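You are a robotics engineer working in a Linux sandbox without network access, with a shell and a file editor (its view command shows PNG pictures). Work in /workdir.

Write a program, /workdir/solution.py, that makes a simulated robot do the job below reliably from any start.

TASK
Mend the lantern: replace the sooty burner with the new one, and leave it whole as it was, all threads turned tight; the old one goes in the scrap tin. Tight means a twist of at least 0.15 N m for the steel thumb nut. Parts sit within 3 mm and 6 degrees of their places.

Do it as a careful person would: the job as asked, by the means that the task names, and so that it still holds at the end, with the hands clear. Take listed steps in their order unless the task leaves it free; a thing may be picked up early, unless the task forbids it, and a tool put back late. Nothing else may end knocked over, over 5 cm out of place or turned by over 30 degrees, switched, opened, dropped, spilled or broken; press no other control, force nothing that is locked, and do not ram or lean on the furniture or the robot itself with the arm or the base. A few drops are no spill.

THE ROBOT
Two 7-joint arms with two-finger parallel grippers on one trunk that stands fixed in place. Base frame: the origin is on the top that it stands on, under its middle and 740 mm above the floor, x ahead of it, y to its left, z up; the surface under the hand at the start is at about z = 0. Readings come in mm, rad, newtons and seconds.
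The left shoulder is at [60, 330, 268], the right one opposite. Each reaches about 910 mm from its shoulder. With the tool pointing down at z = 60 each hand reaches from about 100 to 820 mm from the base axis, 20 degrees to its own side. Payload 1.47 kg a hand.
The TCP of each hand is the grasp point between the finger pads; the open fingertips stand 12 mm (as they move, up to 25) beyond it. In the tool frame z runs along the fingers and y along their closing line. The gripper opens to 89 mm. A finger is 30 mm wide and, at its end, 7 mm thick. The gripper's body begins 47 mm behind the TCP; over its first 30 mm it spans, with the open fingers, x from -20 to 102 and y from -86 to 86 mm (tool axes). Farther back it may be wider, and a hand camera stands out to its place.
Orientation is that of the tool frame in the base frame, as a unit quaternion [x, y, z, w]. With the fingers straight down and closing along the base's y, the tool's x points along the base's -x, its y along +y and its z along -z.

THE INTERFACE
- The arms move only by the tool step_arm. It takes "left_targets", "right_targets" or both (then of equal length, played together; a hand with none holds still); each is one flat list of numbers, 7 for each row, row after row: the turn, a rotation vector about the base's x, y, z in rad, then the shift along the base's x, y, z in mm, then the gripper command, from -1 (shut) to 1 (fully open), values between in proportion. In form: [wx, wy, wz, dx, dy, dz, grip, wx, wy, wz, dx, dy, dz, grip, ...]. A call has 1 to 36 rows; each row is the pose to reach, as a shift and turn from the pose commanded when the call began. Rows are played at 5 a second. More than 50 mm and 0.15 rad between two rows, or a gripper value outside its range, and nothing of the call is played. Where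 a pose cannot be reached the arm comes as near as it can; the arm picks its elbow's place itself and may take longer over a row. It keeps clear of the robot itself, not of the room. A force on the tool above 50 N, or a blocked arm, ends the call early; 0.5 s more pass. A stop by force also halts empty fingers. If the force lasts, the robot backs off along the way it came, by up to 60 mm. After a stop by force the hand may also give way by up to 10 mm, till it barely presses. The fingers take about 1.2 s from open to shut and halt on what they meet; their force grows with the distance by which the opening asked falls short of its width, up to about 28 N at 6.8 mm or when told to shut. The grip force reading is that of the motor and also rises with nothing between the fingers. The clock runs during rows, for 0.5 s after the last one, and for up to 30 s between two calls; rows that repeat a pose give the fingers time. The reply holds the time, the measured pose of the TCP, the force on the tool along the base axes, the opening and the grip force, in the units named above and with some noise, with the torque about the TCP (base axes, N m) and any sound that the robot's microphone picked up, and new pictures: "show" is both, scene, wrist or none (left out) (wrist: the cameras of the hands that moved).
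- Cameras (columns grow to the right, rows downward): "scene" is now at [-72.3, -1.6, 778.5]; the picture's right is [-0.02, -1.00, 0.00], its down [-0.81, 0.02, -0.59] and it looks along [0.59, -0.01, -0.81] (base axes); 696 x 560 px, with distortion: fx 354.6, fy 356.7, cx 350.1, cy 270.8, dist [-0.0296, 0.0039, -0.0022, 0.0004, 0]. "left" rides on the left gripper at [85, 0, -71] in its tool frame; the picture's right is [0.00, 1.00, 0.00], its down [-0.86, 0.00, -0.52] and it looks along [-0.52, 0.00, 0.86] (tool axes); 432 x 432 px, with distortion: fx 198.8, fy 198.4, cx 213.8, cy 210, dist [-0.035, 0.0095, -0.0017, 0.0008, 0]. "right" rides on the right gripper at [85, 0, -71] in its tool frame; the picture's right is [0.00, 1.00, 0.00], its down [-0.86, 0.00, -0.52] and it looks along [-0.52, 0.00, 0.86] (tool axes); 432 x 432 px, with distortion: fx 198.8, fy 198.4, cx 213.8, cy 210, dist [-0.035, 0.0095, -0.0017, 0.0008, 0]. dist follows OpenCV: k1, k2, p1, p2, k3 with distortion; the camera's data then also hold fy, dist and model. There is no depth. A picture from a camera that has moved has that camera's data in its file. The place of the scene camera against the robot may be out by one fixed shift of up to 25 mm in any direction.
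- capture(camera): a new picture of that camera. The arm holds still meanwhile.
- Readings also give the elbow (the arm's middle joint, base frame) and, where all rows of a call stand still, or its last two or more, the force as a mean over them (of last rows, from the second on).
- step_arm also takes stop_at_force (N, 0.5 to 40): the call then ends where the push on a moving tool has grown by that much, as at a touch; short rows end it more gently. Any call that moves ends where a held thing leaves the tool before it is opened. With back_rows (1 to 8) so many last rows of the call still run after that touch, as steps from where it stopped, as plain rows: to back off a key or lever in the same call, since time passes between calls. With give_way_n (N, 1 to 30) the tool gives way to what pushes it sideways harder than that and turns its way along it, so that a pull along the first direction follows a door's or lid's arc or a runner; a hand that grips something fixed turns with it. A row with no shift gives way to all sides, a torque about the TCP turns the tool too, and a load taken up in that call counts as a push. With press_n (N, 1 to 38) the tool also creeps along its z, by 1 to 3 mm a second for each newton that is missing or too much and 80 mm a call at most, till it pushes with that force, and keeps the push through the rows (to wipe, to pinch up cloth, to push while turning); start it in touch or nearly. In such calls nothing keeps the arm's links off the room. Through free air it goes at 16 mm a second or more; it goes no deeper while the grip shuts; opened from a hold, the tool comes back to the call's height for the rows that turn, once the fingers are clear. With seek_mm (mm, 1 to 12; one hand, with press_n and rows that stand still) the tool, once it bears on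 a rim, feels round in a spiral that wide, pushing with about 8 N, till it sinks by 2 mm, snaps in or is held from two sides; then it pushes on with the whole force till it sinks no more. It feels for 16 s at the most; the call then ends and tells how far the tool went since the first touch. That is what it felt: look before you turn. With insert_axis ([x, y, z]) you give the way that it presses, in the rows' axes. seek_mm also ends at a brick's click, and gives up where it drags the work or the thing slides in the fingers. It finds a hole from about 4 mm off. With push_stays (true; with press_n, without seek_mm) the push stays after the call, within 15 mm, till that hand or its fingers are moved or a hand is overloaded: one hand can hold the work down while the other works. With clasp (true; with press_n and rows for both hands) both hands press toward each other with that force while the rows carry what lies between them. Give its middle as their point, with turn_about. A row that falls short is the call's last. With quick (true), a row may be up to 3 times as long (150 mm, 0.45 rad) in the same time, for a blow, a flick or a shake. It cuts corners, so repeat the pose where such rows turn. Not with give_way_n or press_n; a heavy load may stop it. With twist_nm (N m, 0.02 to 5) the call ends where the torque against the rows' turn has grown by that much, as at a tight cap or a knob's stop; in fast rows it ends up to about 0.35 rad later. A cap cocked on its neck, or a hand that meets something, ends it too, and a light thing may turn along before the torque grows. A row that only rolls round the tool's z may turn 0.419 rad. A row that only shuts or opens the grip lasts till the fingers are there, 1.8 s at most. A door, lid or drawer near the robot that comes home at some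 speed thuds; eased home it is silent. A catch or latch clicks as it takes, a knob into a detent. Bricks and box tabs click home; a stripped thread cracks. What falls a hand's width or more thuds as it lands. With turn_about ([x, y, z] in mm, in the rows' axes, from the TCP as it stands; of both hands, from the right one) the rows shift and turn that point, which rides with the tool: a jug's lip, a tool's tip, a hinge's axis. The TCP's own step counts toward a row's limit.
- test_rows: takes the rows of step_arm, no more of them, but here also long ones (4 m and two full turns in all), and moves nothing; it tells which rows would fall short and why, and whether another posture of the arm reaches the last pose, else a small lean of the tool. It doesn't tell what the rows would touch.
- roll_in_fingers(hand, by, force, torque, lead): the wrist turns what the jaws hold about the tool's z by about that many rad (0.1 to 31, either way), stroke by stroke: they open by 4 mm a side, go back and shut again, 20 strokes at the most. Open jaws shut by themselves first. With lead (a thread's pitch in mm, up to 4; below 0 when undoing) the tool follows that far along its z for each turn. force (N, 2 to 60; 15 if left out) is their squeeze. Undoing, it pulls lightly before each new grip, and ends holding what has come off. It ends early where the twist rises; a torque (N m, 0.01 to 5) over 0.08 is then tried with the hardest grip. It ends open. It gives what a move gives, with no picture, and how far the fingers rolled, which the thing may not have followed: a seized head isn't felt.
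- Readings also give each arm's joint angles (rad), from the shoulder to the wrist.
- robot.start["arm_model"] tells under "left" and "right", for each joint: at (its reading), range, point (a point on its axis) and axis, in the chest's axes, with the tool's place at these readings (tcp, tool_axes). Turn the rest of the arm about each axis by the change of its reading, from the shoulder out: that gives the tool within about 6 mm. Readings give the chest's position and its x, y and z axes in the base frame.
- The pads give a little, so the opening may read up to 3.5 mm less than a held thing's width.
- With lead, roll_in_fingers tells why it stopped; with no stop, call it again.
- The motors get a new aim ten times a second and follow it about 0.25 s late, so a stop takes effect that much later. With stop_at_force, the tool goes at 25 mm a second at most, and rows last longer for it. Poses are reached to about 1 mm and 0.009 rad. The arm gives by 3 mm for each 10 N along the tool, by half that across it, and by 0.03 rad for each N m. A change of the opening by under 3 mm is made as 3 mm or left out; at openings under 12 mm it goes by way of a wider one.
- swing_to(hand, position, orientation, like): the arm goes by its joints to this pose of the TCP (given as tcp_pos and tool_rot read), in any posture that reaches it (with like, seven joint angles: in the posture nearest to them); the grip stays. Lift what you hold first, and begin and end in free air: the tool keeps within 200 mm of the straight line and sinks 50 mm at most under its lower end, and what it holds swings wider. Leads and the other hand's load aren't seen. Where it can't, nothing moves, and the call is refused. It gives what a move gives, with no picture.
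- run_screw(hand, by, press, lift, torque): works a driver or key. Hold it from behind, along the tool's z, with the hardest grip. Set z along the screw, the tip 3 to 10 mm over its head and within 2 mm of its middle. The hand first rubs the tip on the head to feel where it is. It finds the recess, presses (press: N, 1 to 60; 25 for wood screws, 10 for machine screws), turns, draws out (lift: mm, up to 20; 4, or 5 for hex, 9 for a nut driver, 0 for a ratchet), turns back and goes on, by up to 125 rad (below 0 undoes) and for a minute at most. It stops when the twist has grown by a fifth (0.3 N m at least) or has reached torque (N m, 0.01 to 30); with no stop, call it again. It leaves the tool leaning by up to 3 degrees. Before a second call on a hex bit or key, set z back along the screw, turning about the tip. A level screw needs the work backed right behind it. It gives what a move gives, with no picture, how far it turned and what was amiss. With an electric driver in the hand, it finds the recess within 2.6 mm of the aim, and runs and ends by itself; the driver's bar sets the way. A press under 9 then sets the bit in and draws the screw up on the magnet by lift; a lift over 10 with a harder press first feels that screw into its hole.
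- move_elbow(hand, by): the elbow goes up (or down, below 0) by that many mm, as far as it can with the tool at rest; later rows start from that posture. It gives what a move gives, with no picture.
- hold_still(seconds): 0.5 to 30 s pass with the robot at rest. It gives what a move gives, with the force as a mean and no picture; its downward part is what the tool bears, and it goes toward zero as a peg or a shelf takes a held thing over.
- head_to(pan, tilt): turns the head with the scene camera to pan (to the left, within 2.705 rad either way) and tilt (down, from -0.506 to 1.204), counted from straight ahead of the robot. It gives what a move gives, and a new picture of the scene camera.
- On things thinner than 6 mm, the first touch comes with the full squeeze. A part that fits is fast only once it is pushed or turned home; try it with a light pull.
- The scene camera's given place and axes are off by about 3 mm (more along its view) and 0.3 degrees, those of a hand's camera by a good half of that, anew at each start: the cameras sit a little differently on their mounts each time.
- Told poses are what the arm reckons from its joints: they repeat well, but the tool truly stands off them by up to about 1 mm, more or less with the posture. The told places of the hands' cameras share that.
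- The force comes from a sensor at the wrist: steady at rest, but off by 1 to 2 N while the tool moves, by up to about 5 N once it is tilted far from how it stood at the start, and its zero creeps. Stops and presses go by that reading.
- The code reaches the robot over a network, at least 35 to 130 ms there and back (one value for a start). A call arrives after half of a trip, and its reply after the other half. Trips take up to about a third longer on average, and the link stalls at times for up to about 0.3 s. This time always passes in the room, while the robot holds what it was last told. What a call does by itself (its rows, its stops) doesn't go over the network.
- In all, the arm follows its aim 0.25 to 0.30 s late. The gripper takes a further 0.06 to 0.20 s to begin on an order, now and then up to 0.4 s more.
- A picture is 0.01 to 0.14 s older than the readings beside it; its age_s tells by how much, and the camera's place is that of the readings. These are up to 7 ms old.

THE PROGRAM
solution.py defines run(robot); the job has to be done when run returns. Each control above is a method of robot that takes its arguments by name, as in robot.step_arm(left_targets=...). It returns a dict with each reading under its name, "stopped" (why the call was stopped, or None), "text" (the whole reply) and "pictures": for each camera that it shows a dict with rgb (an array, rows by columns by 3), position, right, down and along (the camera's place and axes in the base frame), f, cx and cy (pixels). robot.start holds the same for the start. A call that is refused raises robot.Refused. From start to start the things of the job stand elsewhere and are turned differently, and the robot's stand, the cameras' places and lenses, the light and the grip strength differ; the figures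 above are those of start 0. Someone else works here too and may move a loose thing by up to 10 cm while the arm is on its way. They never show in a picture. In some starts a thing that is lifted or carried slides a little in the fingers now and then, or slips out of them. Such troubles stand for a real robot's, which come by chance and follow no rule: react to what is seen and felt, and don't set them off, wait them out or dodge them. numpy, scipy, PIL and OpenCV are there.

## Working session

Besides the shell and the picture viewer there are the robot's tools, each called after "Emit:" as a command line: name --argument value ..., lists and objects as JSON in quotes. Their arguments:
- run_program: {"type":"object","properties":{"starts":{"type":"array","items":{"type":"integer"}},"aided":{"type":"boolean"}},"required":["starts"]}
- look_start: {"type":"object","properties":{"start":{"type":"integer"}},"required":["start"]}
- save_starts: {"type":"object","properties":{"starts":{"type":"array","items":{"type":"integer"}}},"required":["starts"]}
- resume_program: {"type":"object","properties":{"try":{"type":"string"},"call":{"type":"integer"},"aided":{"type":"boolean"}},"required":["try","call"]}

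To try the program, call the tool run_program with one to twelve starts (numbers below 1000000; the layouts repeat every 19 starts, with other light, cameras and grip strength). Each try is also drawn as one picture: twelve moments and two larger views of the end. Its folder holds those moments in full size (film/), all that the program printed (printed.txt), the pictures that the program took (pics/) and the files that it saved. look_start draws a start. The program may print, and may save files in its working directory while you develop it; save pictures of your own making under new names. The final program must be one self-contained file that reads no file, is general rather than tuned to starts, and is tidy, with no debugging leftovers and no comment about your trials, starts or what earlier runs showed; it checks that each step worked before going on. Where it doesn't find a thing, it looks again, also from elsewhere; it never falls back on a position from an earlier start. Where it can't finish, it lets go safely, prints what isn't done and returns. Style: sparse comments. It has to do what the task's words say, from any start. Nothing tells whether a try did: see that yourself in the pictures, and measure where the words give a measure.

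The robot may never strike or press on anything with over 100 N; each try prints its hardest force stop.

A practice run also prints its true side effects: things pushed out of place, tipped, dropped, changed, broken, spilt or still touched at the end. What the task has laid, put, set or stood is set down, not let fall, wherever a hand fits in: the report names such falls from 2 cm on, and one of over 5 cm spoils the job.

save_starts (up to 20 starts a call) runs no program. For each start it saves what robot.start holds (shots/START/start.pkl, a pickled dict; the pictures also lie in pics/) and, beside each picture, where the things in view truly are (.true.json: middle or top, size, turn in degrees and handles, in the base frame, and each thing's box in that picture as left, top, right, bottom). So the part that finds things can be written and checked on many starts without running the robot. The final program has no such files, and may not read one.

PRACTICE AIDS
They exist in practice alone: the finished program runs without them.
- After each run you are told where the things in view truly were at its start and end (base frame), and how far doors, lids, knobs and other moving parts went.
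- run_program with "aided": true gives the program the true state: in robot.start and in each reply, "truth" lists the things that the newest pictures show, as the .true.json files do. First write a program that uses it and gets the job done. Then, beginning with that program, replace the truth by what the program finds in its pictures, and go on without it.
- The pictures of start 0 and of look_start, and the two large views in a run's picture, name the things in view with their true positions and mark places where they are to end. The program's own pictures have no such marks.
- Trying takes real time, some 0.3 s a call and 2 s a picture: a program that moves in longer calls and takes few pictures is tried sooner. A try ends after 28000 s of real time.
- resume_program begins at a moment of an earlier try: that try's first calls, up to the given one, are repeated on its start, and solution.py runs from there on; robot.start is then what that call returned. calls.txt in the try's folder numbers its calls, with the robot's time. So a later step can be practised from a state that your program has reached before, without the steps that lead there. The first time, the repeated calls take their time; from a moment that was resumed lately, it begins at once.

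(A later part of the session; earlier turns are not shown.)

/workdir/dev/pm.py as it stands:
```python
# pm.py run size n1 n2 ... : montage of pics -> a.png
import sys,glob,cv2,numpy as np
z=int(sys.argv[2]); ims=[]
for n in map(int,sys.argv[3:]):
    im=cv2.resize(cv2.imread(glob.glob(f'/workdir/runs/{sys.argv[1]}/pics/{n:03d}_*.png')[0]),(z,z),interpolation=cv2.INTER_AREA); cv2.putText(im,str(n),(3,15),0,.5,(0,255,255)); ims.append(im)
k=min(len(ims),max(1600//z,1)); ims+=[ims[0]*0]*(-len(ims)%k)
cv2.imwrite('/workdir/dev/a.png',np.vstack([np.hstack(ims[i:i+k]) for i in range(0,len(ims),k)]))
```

Emit:
run_program --starts '[439,440,441,442,443,444,445,446,447,448,449,450]'

```text
start 439: the program ran to its end; ended at 1039 s after 555 calls; force stops 0; side effects: none; picture: runs/042_start439/film.png
truly, at the start (base frame, mm): lantern base middle [684.0, 32.0, 84.0], turned -131.0 degrees; new burner middle [445.0, -33.0, 21.0], turned -134.0 degrees; lantern globe middle [684.0, 32.0, 100.0], turned -131.0 degrees; lantern hood middle [684.0, 32.0, 178.0], turned -131.0 degrees; steel thumb nut middle [718.0, 72.0, 163.0], turned -131.0 degrees; steel thumb nut middle [650.0, -7.0, 163.0], turned -131.0 degrees; sooty burner middle [679.0, 36.0, 57.0], turned -131.0 degrees; lan scrap top [297.0, 103.0, 4.0], turned 149.0 degrees; scrap tin middle [297.0, 103.0, 14.0], turned 149.0 degrees
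truly, at the end (base frame, mm): lantern base middle [684.0, 30.0, 84.0], turned -131.0 degrees; new burner middle [681.0, 35.0, 57.0], turned -132.0 degrees; lantern globe middle [685.0, 30.0, 100.0], turned -131.0 degrees; lantern hood middle [684.0, 31.0, 178.0], turned -131.0 degrees; steel thumb nut middle [719.0, 70.0, 163.0], turned -119.0 degrees; steel thumb nut middle [650.0, -9.0, 163.0], turned -151.0 degrees; sooty burner middle [298.0, 105.0, 25.0], turned 149.0 degrees; lan scrap top [297.0, 103.0, 4.0], turned 149.0 degrees
The lantern is mended.

start 440: the program ran to its end; ended at 1043 s after 564 calls; force stops 0; side effects: none; picture: runs/042_start440/film.png
truly, at the start (base frame, mm): lantern base middle [38.0, 187.0, 84.0], turned -101.0 degrees; new burner middle [212.0, 52.0, 21.0], turned 144.0 degrees; lantern globe middle [38.0, 187.0, 100.0], turned -101.0 degrees; lantern hood middle [38.0, 187.0, 178.0], turned -101.0 degrees; steel thumb nut middle [48.0, 238.0, 163.0], turned -101.0 degrees; steel thumb nut middle [28.0, 136.0, 163.0], turned -101.0 degrees; sooty burner middle [32.0, 189.0, 57.0], turned -101.0 degrees; lan scrap top [83.0, -143.0, 4.0], turned -105.0 degrees; lantern leaflet middle [350.0, 487.0, 133.0], turned -88.0 degrees
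truly, at the end (base frame, mm): lantern base middle [39.0, 187.0, 84.0], turned -101.0 degrees; new burner middle [33.0, 188.0, 57.0], turned -103.0 degrees; lantern globe middle [39.0, 186.0, 100.0], turned -107.0 degrees; lantern hood middle [38.0, 187.0, 178.0], turned -102.0 degrees; steel thumb nut middle [49.0, 238.0, 163.0], turned -89.0 degrees; steel thumb nut middle [28.0, 136.0, 163.0], turned -89.0 degrees; sooty burner middle [84.0, -143.0, 25.0], turned 166.0 degrees; lan scrap top [83.0, -143.0, 4.0], turned -105.0 degrees; lantern leaflet middle [350.0, 487.0, 133.0], turned -88.0 degrees
The lantern is mended.

start 441: the program ran to its end; ended at 956 s after 514 calls; force stops 0; side effects: none; picture: runs/042_start441/film.png
truly, at the start (base frame, mm): lantern base middle [170.0, 116.0, 84.0], turned -90.0 degrees; new burner middle [132.0, -17.0, 21.0], turned -7.0 degrees; lantern globe middle [170.0, 116.0, 100.0], turned -90.0 degrees; lantern hood middle [170.0, 116.0, 178.0], turned -90.0 degrees; steel thumb nut middle [171.0, 168.0, 163.0], turned -90.0 degrees; steel thumb nut middle [170.0, 64.0, 163.0], turned -90.0 degrees; sooty burner middle [164.0, 116.0, 57.0], turned -90.0 degrees; lan scrap top [315.0, -247.0, 4.0], turned -98.0 degrees; lantern leaflet middle [514.0, 283.0, 133.0], turned -97.0 degrees
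truly, at the end (base frame, mm): lantern base middle [167.0, 118.0, 84.0], turned -94.0 degrees; new burner middle [160.0, 119.0, 57.0], turned -94.0 degrees; lantern globe middle [166.0, 118.0, 100.0], turned -95.0 degrees; lantern hood middle [166.0, 119.0, 178.0], turned -95.0 degrees; steel thumb nut middle [171.0, 170.0, 163.0], turned -86.0 degrees; steel thumb nut middle [163.0, 66.0, 163.0], turned -82.0 degrees; sooty burner middle [315.0, -246.0, 25.0], turned 172.0 degrees; lan scrap top [315.0, -247.0, 4.0], turned -98.0 degrees; lantern leaflet middle [514.0, 283.0, 133.0], turned -97.0 degrees; scrap tin middle [315.0, -247.0, 14.0], turned -98.0 degrees
The lantern is mended.

start 442: the program ran to its end; ended at 1020 s after 557 calls; force stops 0; side effects: none; picture: runs/042_start442/film.png
truly, at the start (base frame, mm): lantern base middle [191.0, 173.0, 84.0], turned -104.0 degrees; new burner middle [373.0, -96.0, 21.0], turned 145.0 degrees; lantern globe middle [191.0, 173.0, 100.0], turned -104.0 degrees; lantern hood middle [191.0, 173.0, 178.0], turned -104.0 degrees; steel thumb nut middle [204.0, 224.0, 163.0], turned -104.0 degrees; steel thumb nut middle [179.0, 123.0, 163.0], turned -104.0 degrees; sooty burner middle [185.0, 175.0, 57.0], turned -104.0 degrees; lan scrap top [218.0, -68.0, 4.0], turned -69.0 degrees; lantern leaflet middle [525.0, 372.0, 133.0], turned -99.0 degrees; scrap tin middle [218.0, -68.0, 14.0], turned -69.0 degrees
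truly, at the end (base frame, mm): lantern base middle [193.0, 172.0, 84.0], turned -104.0 degrees; new burner middle [187.0, 174.0, 57.0], turned -105.0 degrees; lantern globe middle [193.0, 173.0, 100.0], turned -104.0 degrees; lantern hood middle [192.0, 173.0, 178.0], turned -104.0 degrees; steel thumb nut middle [206.0, 222.0, 163.0], turned -92.0 degrees; steel thumb nut middle [180.0, 121.0, 163.0], turned -93.0 degrees; sooty burner middle [217.0, -67.0, 25.0], turned -114.0 degrees; lan scrap top [218.0, -68.0, 4.0], turned -69.0 degrees; lantern leaflet middle [525.0, 372.0, 133.0], turned -99.0 degrees
The lantern is mended.

start 443: the program ran to its end; ended at 1013 s after 545 calls; force stops 0; side effects: none; picture: runs/042_start443/film.png
truly, at the start (base frame, mm): lantern base middle [100.0, 151.0, 84.0], turned -124.0 degrees; new burner middle [386.0, -63.0, 21.0], turned 87.0 degrees; lantern globe middle [100.0, 151.0, 100.0], turned -124.0 degrees; lantern hood middle [100.0, 151.0, 178.0], turned -124.0 degrees; steel thumb nut middle [129.0, 194.0, 163.0], turned -124.0 degrees; steel thumb nut middle [71.0, 108.0, 163.0], turned -124.0 degrees; sooty burner middle [95.0, 155.0, 57.0], turned -124.0 degrees; lan scrap top [218.0, -80.0, 4.0], turned -67.0 degrees; lantern leaflet middle [447.0, 440.0, 133.0], turned -89.0 degrees
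truly, at the end (base frame, mm): lantern base middle [102.0, 152.0, 84.0], turned -124.0 degrees; new burner middle [97.0, 155.0, 57.0], turned -124.0 degrees; lantern globe middle [103.0, 152.0, 100.0], turned -124.0 degrees; lantern hood middle [102.0, 153.0, 178.0], turned -124.0 degrees; steel thumb nut middle [131.0, 195.0, 163.0], turned -115.0 degrees; steel thumb nut middle [73.0, 108.0, 163.0], turned -114.0 degrees; sooty burner middle [218.0, -80.0, 25.0], turned -112.0 degrees; lan scrap top [218.0, -80.0, 4.0], turned -67.0 degrees; lantern leaflet middle [447.0, 440.0, 133.0], turned -89.0 degrees
While trying to fit the new burner: the new burner is not where it was
The lantern is mended.

start 444: the program ran to its end; ended at 1095 s after 569 calls; force stops 0; side effects: none; picture: runs/042_start444/film.png
truly, at the start (base frame, mm): lantern base middle [620.0, -7.0, 84.0], turned -158.0 degrees; new burner middle [569.0, 137.0, 21.0], turned 82.0 degrees; lantern globe middle [620.0, -7.0, 100.0], turned -158.0 degrees; lantern hood middle [620.0, -7.0, 178.0], turned -158.0 degrees; steel thumb nut middle [668.0, 13.0, 163.0], turned -158.0 degrees; steel thumb nut middle [572.0, -26.0, 163.0], turned -158.0 degrees; sooty burner middle [617.0, -1.0, 57.0], turned -158.0 degrees; lan scrap top [401.0, 13.0, 4.0], turned 12.0 degrees; scrap tin middle [401.0, 13.0, 14.0], turned 12.0 degrees
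truly, at the end (base frame, mm): lantern base middle [617.0, -5.0, 84.0], turned -158.0 degrees; new burner middle [614.0, 0.0, 57.0], turned -158.0 degrees; lantern globe middle [617.0, -6.0, 100.0], turned -159.0 degrees; lantern hood middle [618.0, -5.0, 178.0], turned -158.0 degrees; steel thumb nut middle [665.0, 14.0, 163.0], turned -58.0 degrees; steel thumb nut middle [569.0, -24.0, 163.0], turned -149.0 degrees; sooty burner middle [400.0, 11.0, 25.0], turned 11.0 degrees; lan scrap top [401.0, 13.0, 4.0], turned 12.0 degrees
The lantern is mended.

start 445: the program ran to its end; ended at 1073 s after 605 calls; force stops 0; side effects: none; picture: runs/042_start445/film.png
truly, at the start (base frame, mm): lantern base middle [234.0, 402.0, 84.0], turned -111.0 degrees; new burner middle [222.0, 235.0, 21.0], turned -176.0 degrees; lantern globe middle [234.0, 402.0, 100.0], turned -111.0 degrees; lantern hood middle [234.0, 402.0, 178.0], turned -111.0 degrees; steel thumb nut middle [253.0, 450.0, 163.0], turned -111.0 degrees; steel thumb nut middle [215.0, 354.0, 163.0], turned -111.0 degrees; sooty burner middle [228.0, 404.0, 57.0], turned -111.0 degrees; lan scrap top [34.0, 141.0, 4.0], turned -146.0 degrees
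truly, at the end (base frame, mm): lantern base middle [234.0, 403.0, 84.0], turned -112.0 degrees; new burner middle [228.0, 406.0, 57.0], turned -113.0 degrees; lantern globe middle [234.0, 404.0, 100.0], turned -112.0 degrees; lantern hood middle [234.0, 403.0, 178.0], turned -111.0 degrees; steel thumb nut middle [253.0, 451.0, 163.0], turned -100.0 degrees; steel thumb nut middle [215.0, 355.0, 163.0], turned -100.0 degrees; sooty burner middle [35.0, 140.0, 25.0], turned 34.0 degrees; lan scrap top [34.0, 141.0, 4.0], turned -146.0 degrees; lantern leaflet middle [511.0, 419.0, 133.0], turned -87.0 degrees
The lantern is mended.

start 446: the program ran to its end; ended at 1013 s after 547 calls; force stops 0; side effects: none; picture: runs/042_start446/film.png
truly, at the start (base frame, mm): lantern base middle [250.0, 345.0, 84.0], turned -43.0 degrees; new burner middle [232.0, 142.0, 21.0], turned 87.0 degrees; lantern globe middle [250.0, 345.0, 100.0], turned -43.0 degrees; lantern hood middle [250.0, 345.0, 178.0], turned -43.0 degrees; steel thumb nut middle [212.0, 381.0, 163.0], turned -43.0 degrees; steel thumb nut middle [288.0, 310.0, 163.0], turned -43.0 degrees; sooty burner middle [245.0, 341.0, 57.0], turned -43.0 degrees; lan scrap top [157.0, -8.0, 4.0], turned -146.0 degrees; scrap tin middle [157.0, -8.0, 14.0], turned -146.0 degrees
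truly, at the end (base frame, mm): lantern base middle [249.0, 344.0, 84.0], turned -45.0 degrees; new burner middle [245.0, 339.0, 57.0], turned -45.0 degrees; lantern globe middle [249.0, 344.0, 100.0], turned -45.0 degrees; lantern hood middle [248.0, 344.0, 178.0], turned -45.0 degrees; steel thumb nut middle [212.0, 381.0, 163.0], turned -33.0 degrees; steel thumb nut middle [286.0, 307.0, 163.0], turned -36.0 degrees; sooty burner middle [157.0, -7.0, 25.0], turned 34.0 degrees; lan scrap top [157.0, -8.0, 4.0], turned -146.0 degrees; lantern leaflet middle [552.0, 357.0, 133.0], turned -94.0 degrees
The lantern is mended.

start 447: the program ran to its end; ended at 958 s after 519 calls; force stops 0; side effects: none; picture: runs/042_start447/film.png
truly, at the start (base frame, mm): lantern base middle [356.0, 72.0, 84.0], turned -168.0 degrees; new burner middle [215.0, 160.0, 21.0], turned 82.0 degrees; lantern globe middle [356.0, 72.0, 100.0], turned -168.0 degrees; lantern hood middle [356.0, 72.0, 178.0], turned -168.0 degrees; steel thumb nut middle [407.0, 83.0, 163.0], turned -168.0 degrees; steel thumb nut middle [305.0, 62.0, 163.0], turned -168.0 degrees; sooty burner middle [355.0, 78.0, 57.0], turned -168.0 degrees; lan scrap top [169.0, -47.0, 4.0], turned -113.0 degrees; scrap tin middle [169.0, -47.0, 14.0], turned -113.0 degrees
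truly, at the end (base frame, mm): lantern base middle [355.0, 72.0, 84.0], turned -168.0 degrees; new burner middle [353.0, 79.0, 57.0], turned -168.0 degrees; lantern globe middle [355.0, 73.0, 100.0], turned -164.0 degrees; lantern hood middle [355.0, 73.0, 178.0], turned -169.0 degrees; steel thumb nut middle [406.0, 83.0, 163.0], turned -157.0 degrees; steel thumb nut middle [304.0, 62.0, 163.0], turned -157.0 degrees; sooty burner middle [169.0, -45.0, 25.0], turned 156.0 degrees; lan scrap top [169.0, -47.0, 4.0], turned -113.0 degrees
The lantern is mended.

start 448: the program ran to its end; ended at 1147 s after 612 calls; force stops 0; side effects: none; picture: runs/042_start448/film.png
truly, at the start (base frame, mm): lantern base middle [194.0, -78.0, 84.0], turned 58.0 degrees; new burner middle [-88.0, -97.0, 21.0], turned -164.0 degrees; lantern globe middle [194.0, -78.0, 100.0], turned 58.0 degrees; lantern hood middle [194.0, -78.0, 178.0], turned 58.0 degrees; steel thumb nut middle [167.0, -122.0, 163.0], turned 58.0 degrees; steel thumb nut middle [222.0, -34.0, 163.0], turned 58.0 degrees; sooty burner middle [200.0, -81.0, 57.0], turned 58.0 degrees; lan scrap top [89.0, 82.0, 4.0], turned 124.0 degrees
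truly, at the end (base frame, mm): lantern base middle [195.0, -79.0, 84.0], turned 58.0 degrees; new burner middle [200.0, -82.0, 57.0], turned 58.0 degrees; lantern globe middle [195.0, -78.0, 100.0], turned 58.0 degrees; lantern hood middle [194.0, -79.0, 178.0], turned 58.0 degrees; steel thumb nut middle [167.0, -123.0, 163.0], turned 68.0 degrees; steel thumb nut middle [222.0, -35.0, 163.0], turned 159.0 degrees; sooty burner middle [88.0, 81.0, 25.0], turned 124.0 degrees; lan scrap top [89.0, 82.0, 4.0], turned 124.0 degrees
While trying to fit the new burner: there is no free way for the right arm
The lantern is mended.

start 449: the program ran to its end; ended at 1225 s after 701 calls; force stops 0; side effects: none; picture: runs/042_start449/film.png
truly, at the start (base frame, mm): lantern base middle [291.0, 74.0, 84.0], turned -139.0 degrees; new burner middle [140.0, 188.0, 21.0], turned -114.0 degrees; lantern globe middle [291.0, 74.0, 100.0], turned -139.0 degrees; lantern hood middle [291.0, 74.0, 178.0], turned -139.0 degrees; steel thumb nut middle [330.0, 108.0, 163.0], turned -139.0 degrees; steel thumb nut middle [252.0, 40.0, 163.0], turned -139.0 degrees; sooty burner middle [287.0, 79.0, 57.0], turned -139.0 degrees; lan scrap top [95.0, -116.0, 4.0], turned -170.0 degrees; lantern leaflet middle [599.0, 292.0, 133.0], turned -145.0 degrees
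truly, at the end (base frame, mm): lantern base middle [292.0, 74.0, 84.0], turned -140.0 degrees; new burner middle [287.0, 80.0, 57.0], turned -139.0 degrees; lantern globe middle [292.0, 75.0, 100.0], turned 84.0 degrees; lantern hood middle [292.0, 75.0, 178.0], turned -140.0 degrees; steel thumb nut middle [331.0, 108.0, 163.0], turned -127.0 degrees; steel thumb nut middle [252.0, 41.0, 163.0], turned -128.0 degrees; sooty burner middle [95.0, -116.0, 25.0], turned 145.0 degrees; lan scrap top [95.0, -116.0, 4.0], turned -170.0 degrees; lantern leaflet middle [599.0, 292.0, 133.0], turned -145.0 degrees
While trying to fit the new burner: the new burner slipped out of the fingers
While trying to fit the globe: the globe slipped out of the fingers
The lantern is mended.

start 450: the program ran to its end; ended at 1007 s after 541 calls; force stops 0; side effects: none; picture: runs/042_start450/film.png
truly, at the start (base frame, mm): lantern base middle [110.0, 185.0, 84.0], turned -88.0 degrees; new burner middle [199.0, 44.0, 21.0], turned -164.0 degrees; lantern globe middle [110.0, 185.0, 100.0], turned -88.0 degrees; lantern hood middle [110.0, 185.0, 178.0], turned -88.0 degrees; steel thumb nut middle [109.0, 237.0, 163.0], turned -88.0 degrees; steel thumb nut middle [112.0, 133.0, 163.0], turned -88.0 degrees; sooty burner middle [104.0, 184.0, 57.0], turned -88.0 degrees; lan scrap top [377.0, -139.0, 4.0], turned -53.0 degrees; lantern leaflet middle [467.0, 521.0, 133.0], turned -80.0 degrees; scrap tin middle [377.0, -139.0, 14.0], turned -53.0 degrees
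truly, at the end (base frame, mm): lantern base middle [111.0, 183.0, 84.0], turned -88.0 degrees; new burner middle [105.0, 183.0, 57.0], turned -88.0 degrees; lantern globe middle [112.0, 184.0, 100.0], turned -87.0 degrees; lantern hood middle [111.0, 184.0, 178.0], turned -88.0 degrees; steel thumb nut middle [109.0, 235.0, 163.0], turned -33.0 degrees; steel thumb nut middle [113.0, 132.0, 163.0], turned -76.0 degrees; sooty burner middle [376.0, -138.0, 25.0], turned -143.0 degrees; lan scrap top [377.0, -139.0, 4.0], turned -53.0 degrees; lantern leaflet middle [467.0, 521.0, 133.0], turned -80.0 degrees; scrap tin middle [377.0, -139.0, 14.0], turned -53.0 degrees
The lantern is mended.
```

```bash
cd /workdir; md5sum solution.py dev/final_042.py; ls runs/042_start449/pics | grep png | tr '\n' ' '
```

```text
c6a44eb89286cfe3300bf48030e5a1f8  solution.py
c6a44eb89286cfe3300bf48030e5a1f8  dev/final_042.py
000_left.png 000_right.png 000_scene.png 001_scene.png 002_scene.png 003_scene.png 004_scene.png 005_scene.png 012_scene.png 013_scene.png 014_scene.png 017_right.png 021_right.png 027_right.png 032_right.png 049_right.png 054_right.png 058_right.png 061_right.png 066_right.png 136_right.png 158_right.png 165_right.png 168_right.png 230_right.png 249_right.png 256_right.png 261_right.png 271_right.png 278_right.png 283_right.png 295_right.png 301_right.png 305_left.png 313_left.png 316_left.png 325_left.png 337_left.png 345_left.png 351_right.png 360_right.png 364_right.png 367_right.png 370_right.png 374_right.png 379_right.png 384_right.png 399_right.png 411_right.png 414_right.png 419_right.png 423_right.png 426_right.png 430_right.png 434_right.png 439_right.png 449_right.png 453_right.png 459_right.png 463_right.png 473_right.png 479_right.png 483_right.png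 486_right.png 489_right.png 492_right.png 495_right.png 499_right.png 510_right.png 514_right.png 520_right.png 527_right.png 538_right.png 541_right.png 547_right.png 552_right.png 562_right.png 565_right.png 634_right.png 638_right.png 648_right.png 651_right.png 656_right.png 661_right.png 666_right.png 671_right.png 740_right.png 744_right.png 758_right.png 
```

View /workdir/runs/042_start449/film.png

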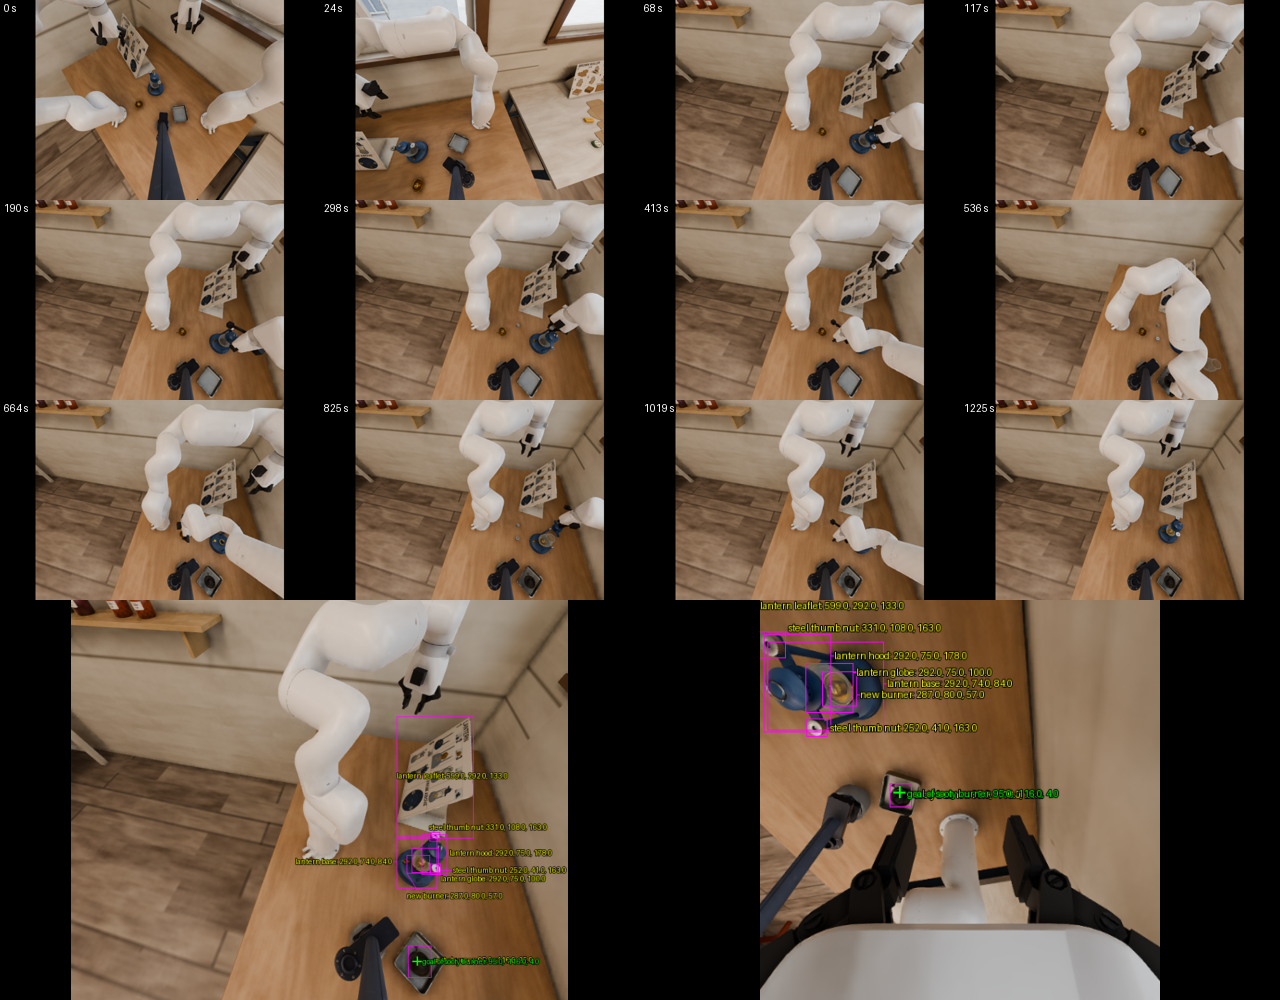

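```bash
cd /workdir; python dev/pm.py 042_start449 530 463 473 492 495 510 520
```

```text
(no output)
```

View /workdir/dev/a.png

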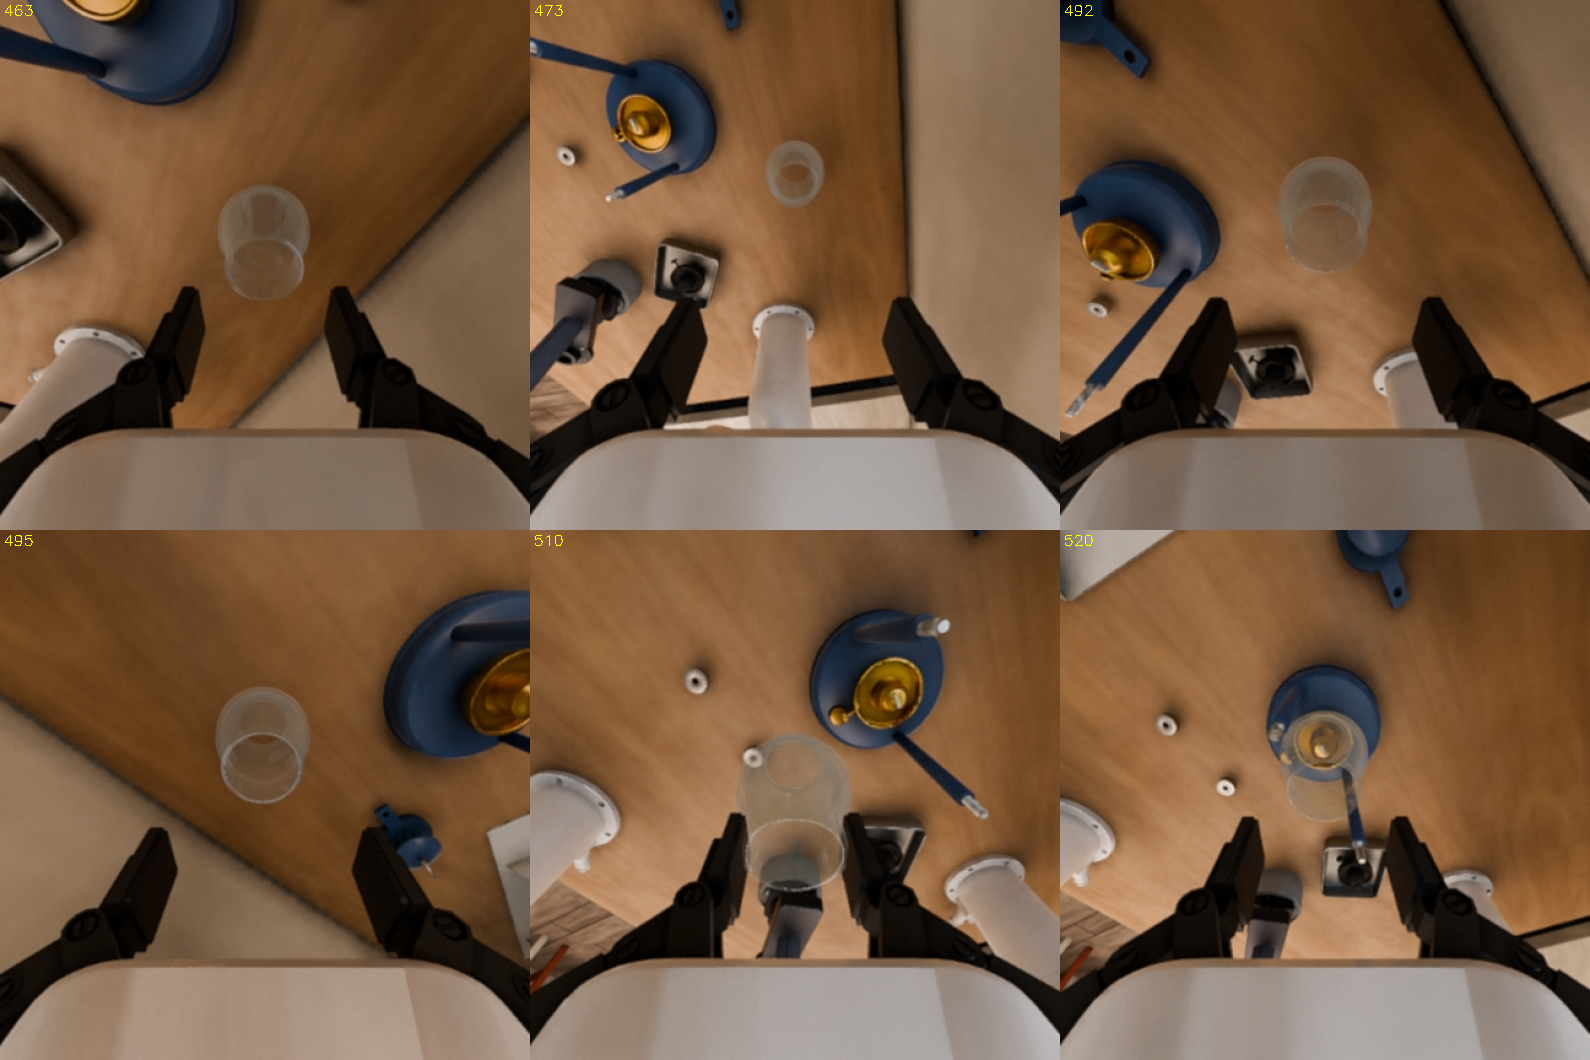

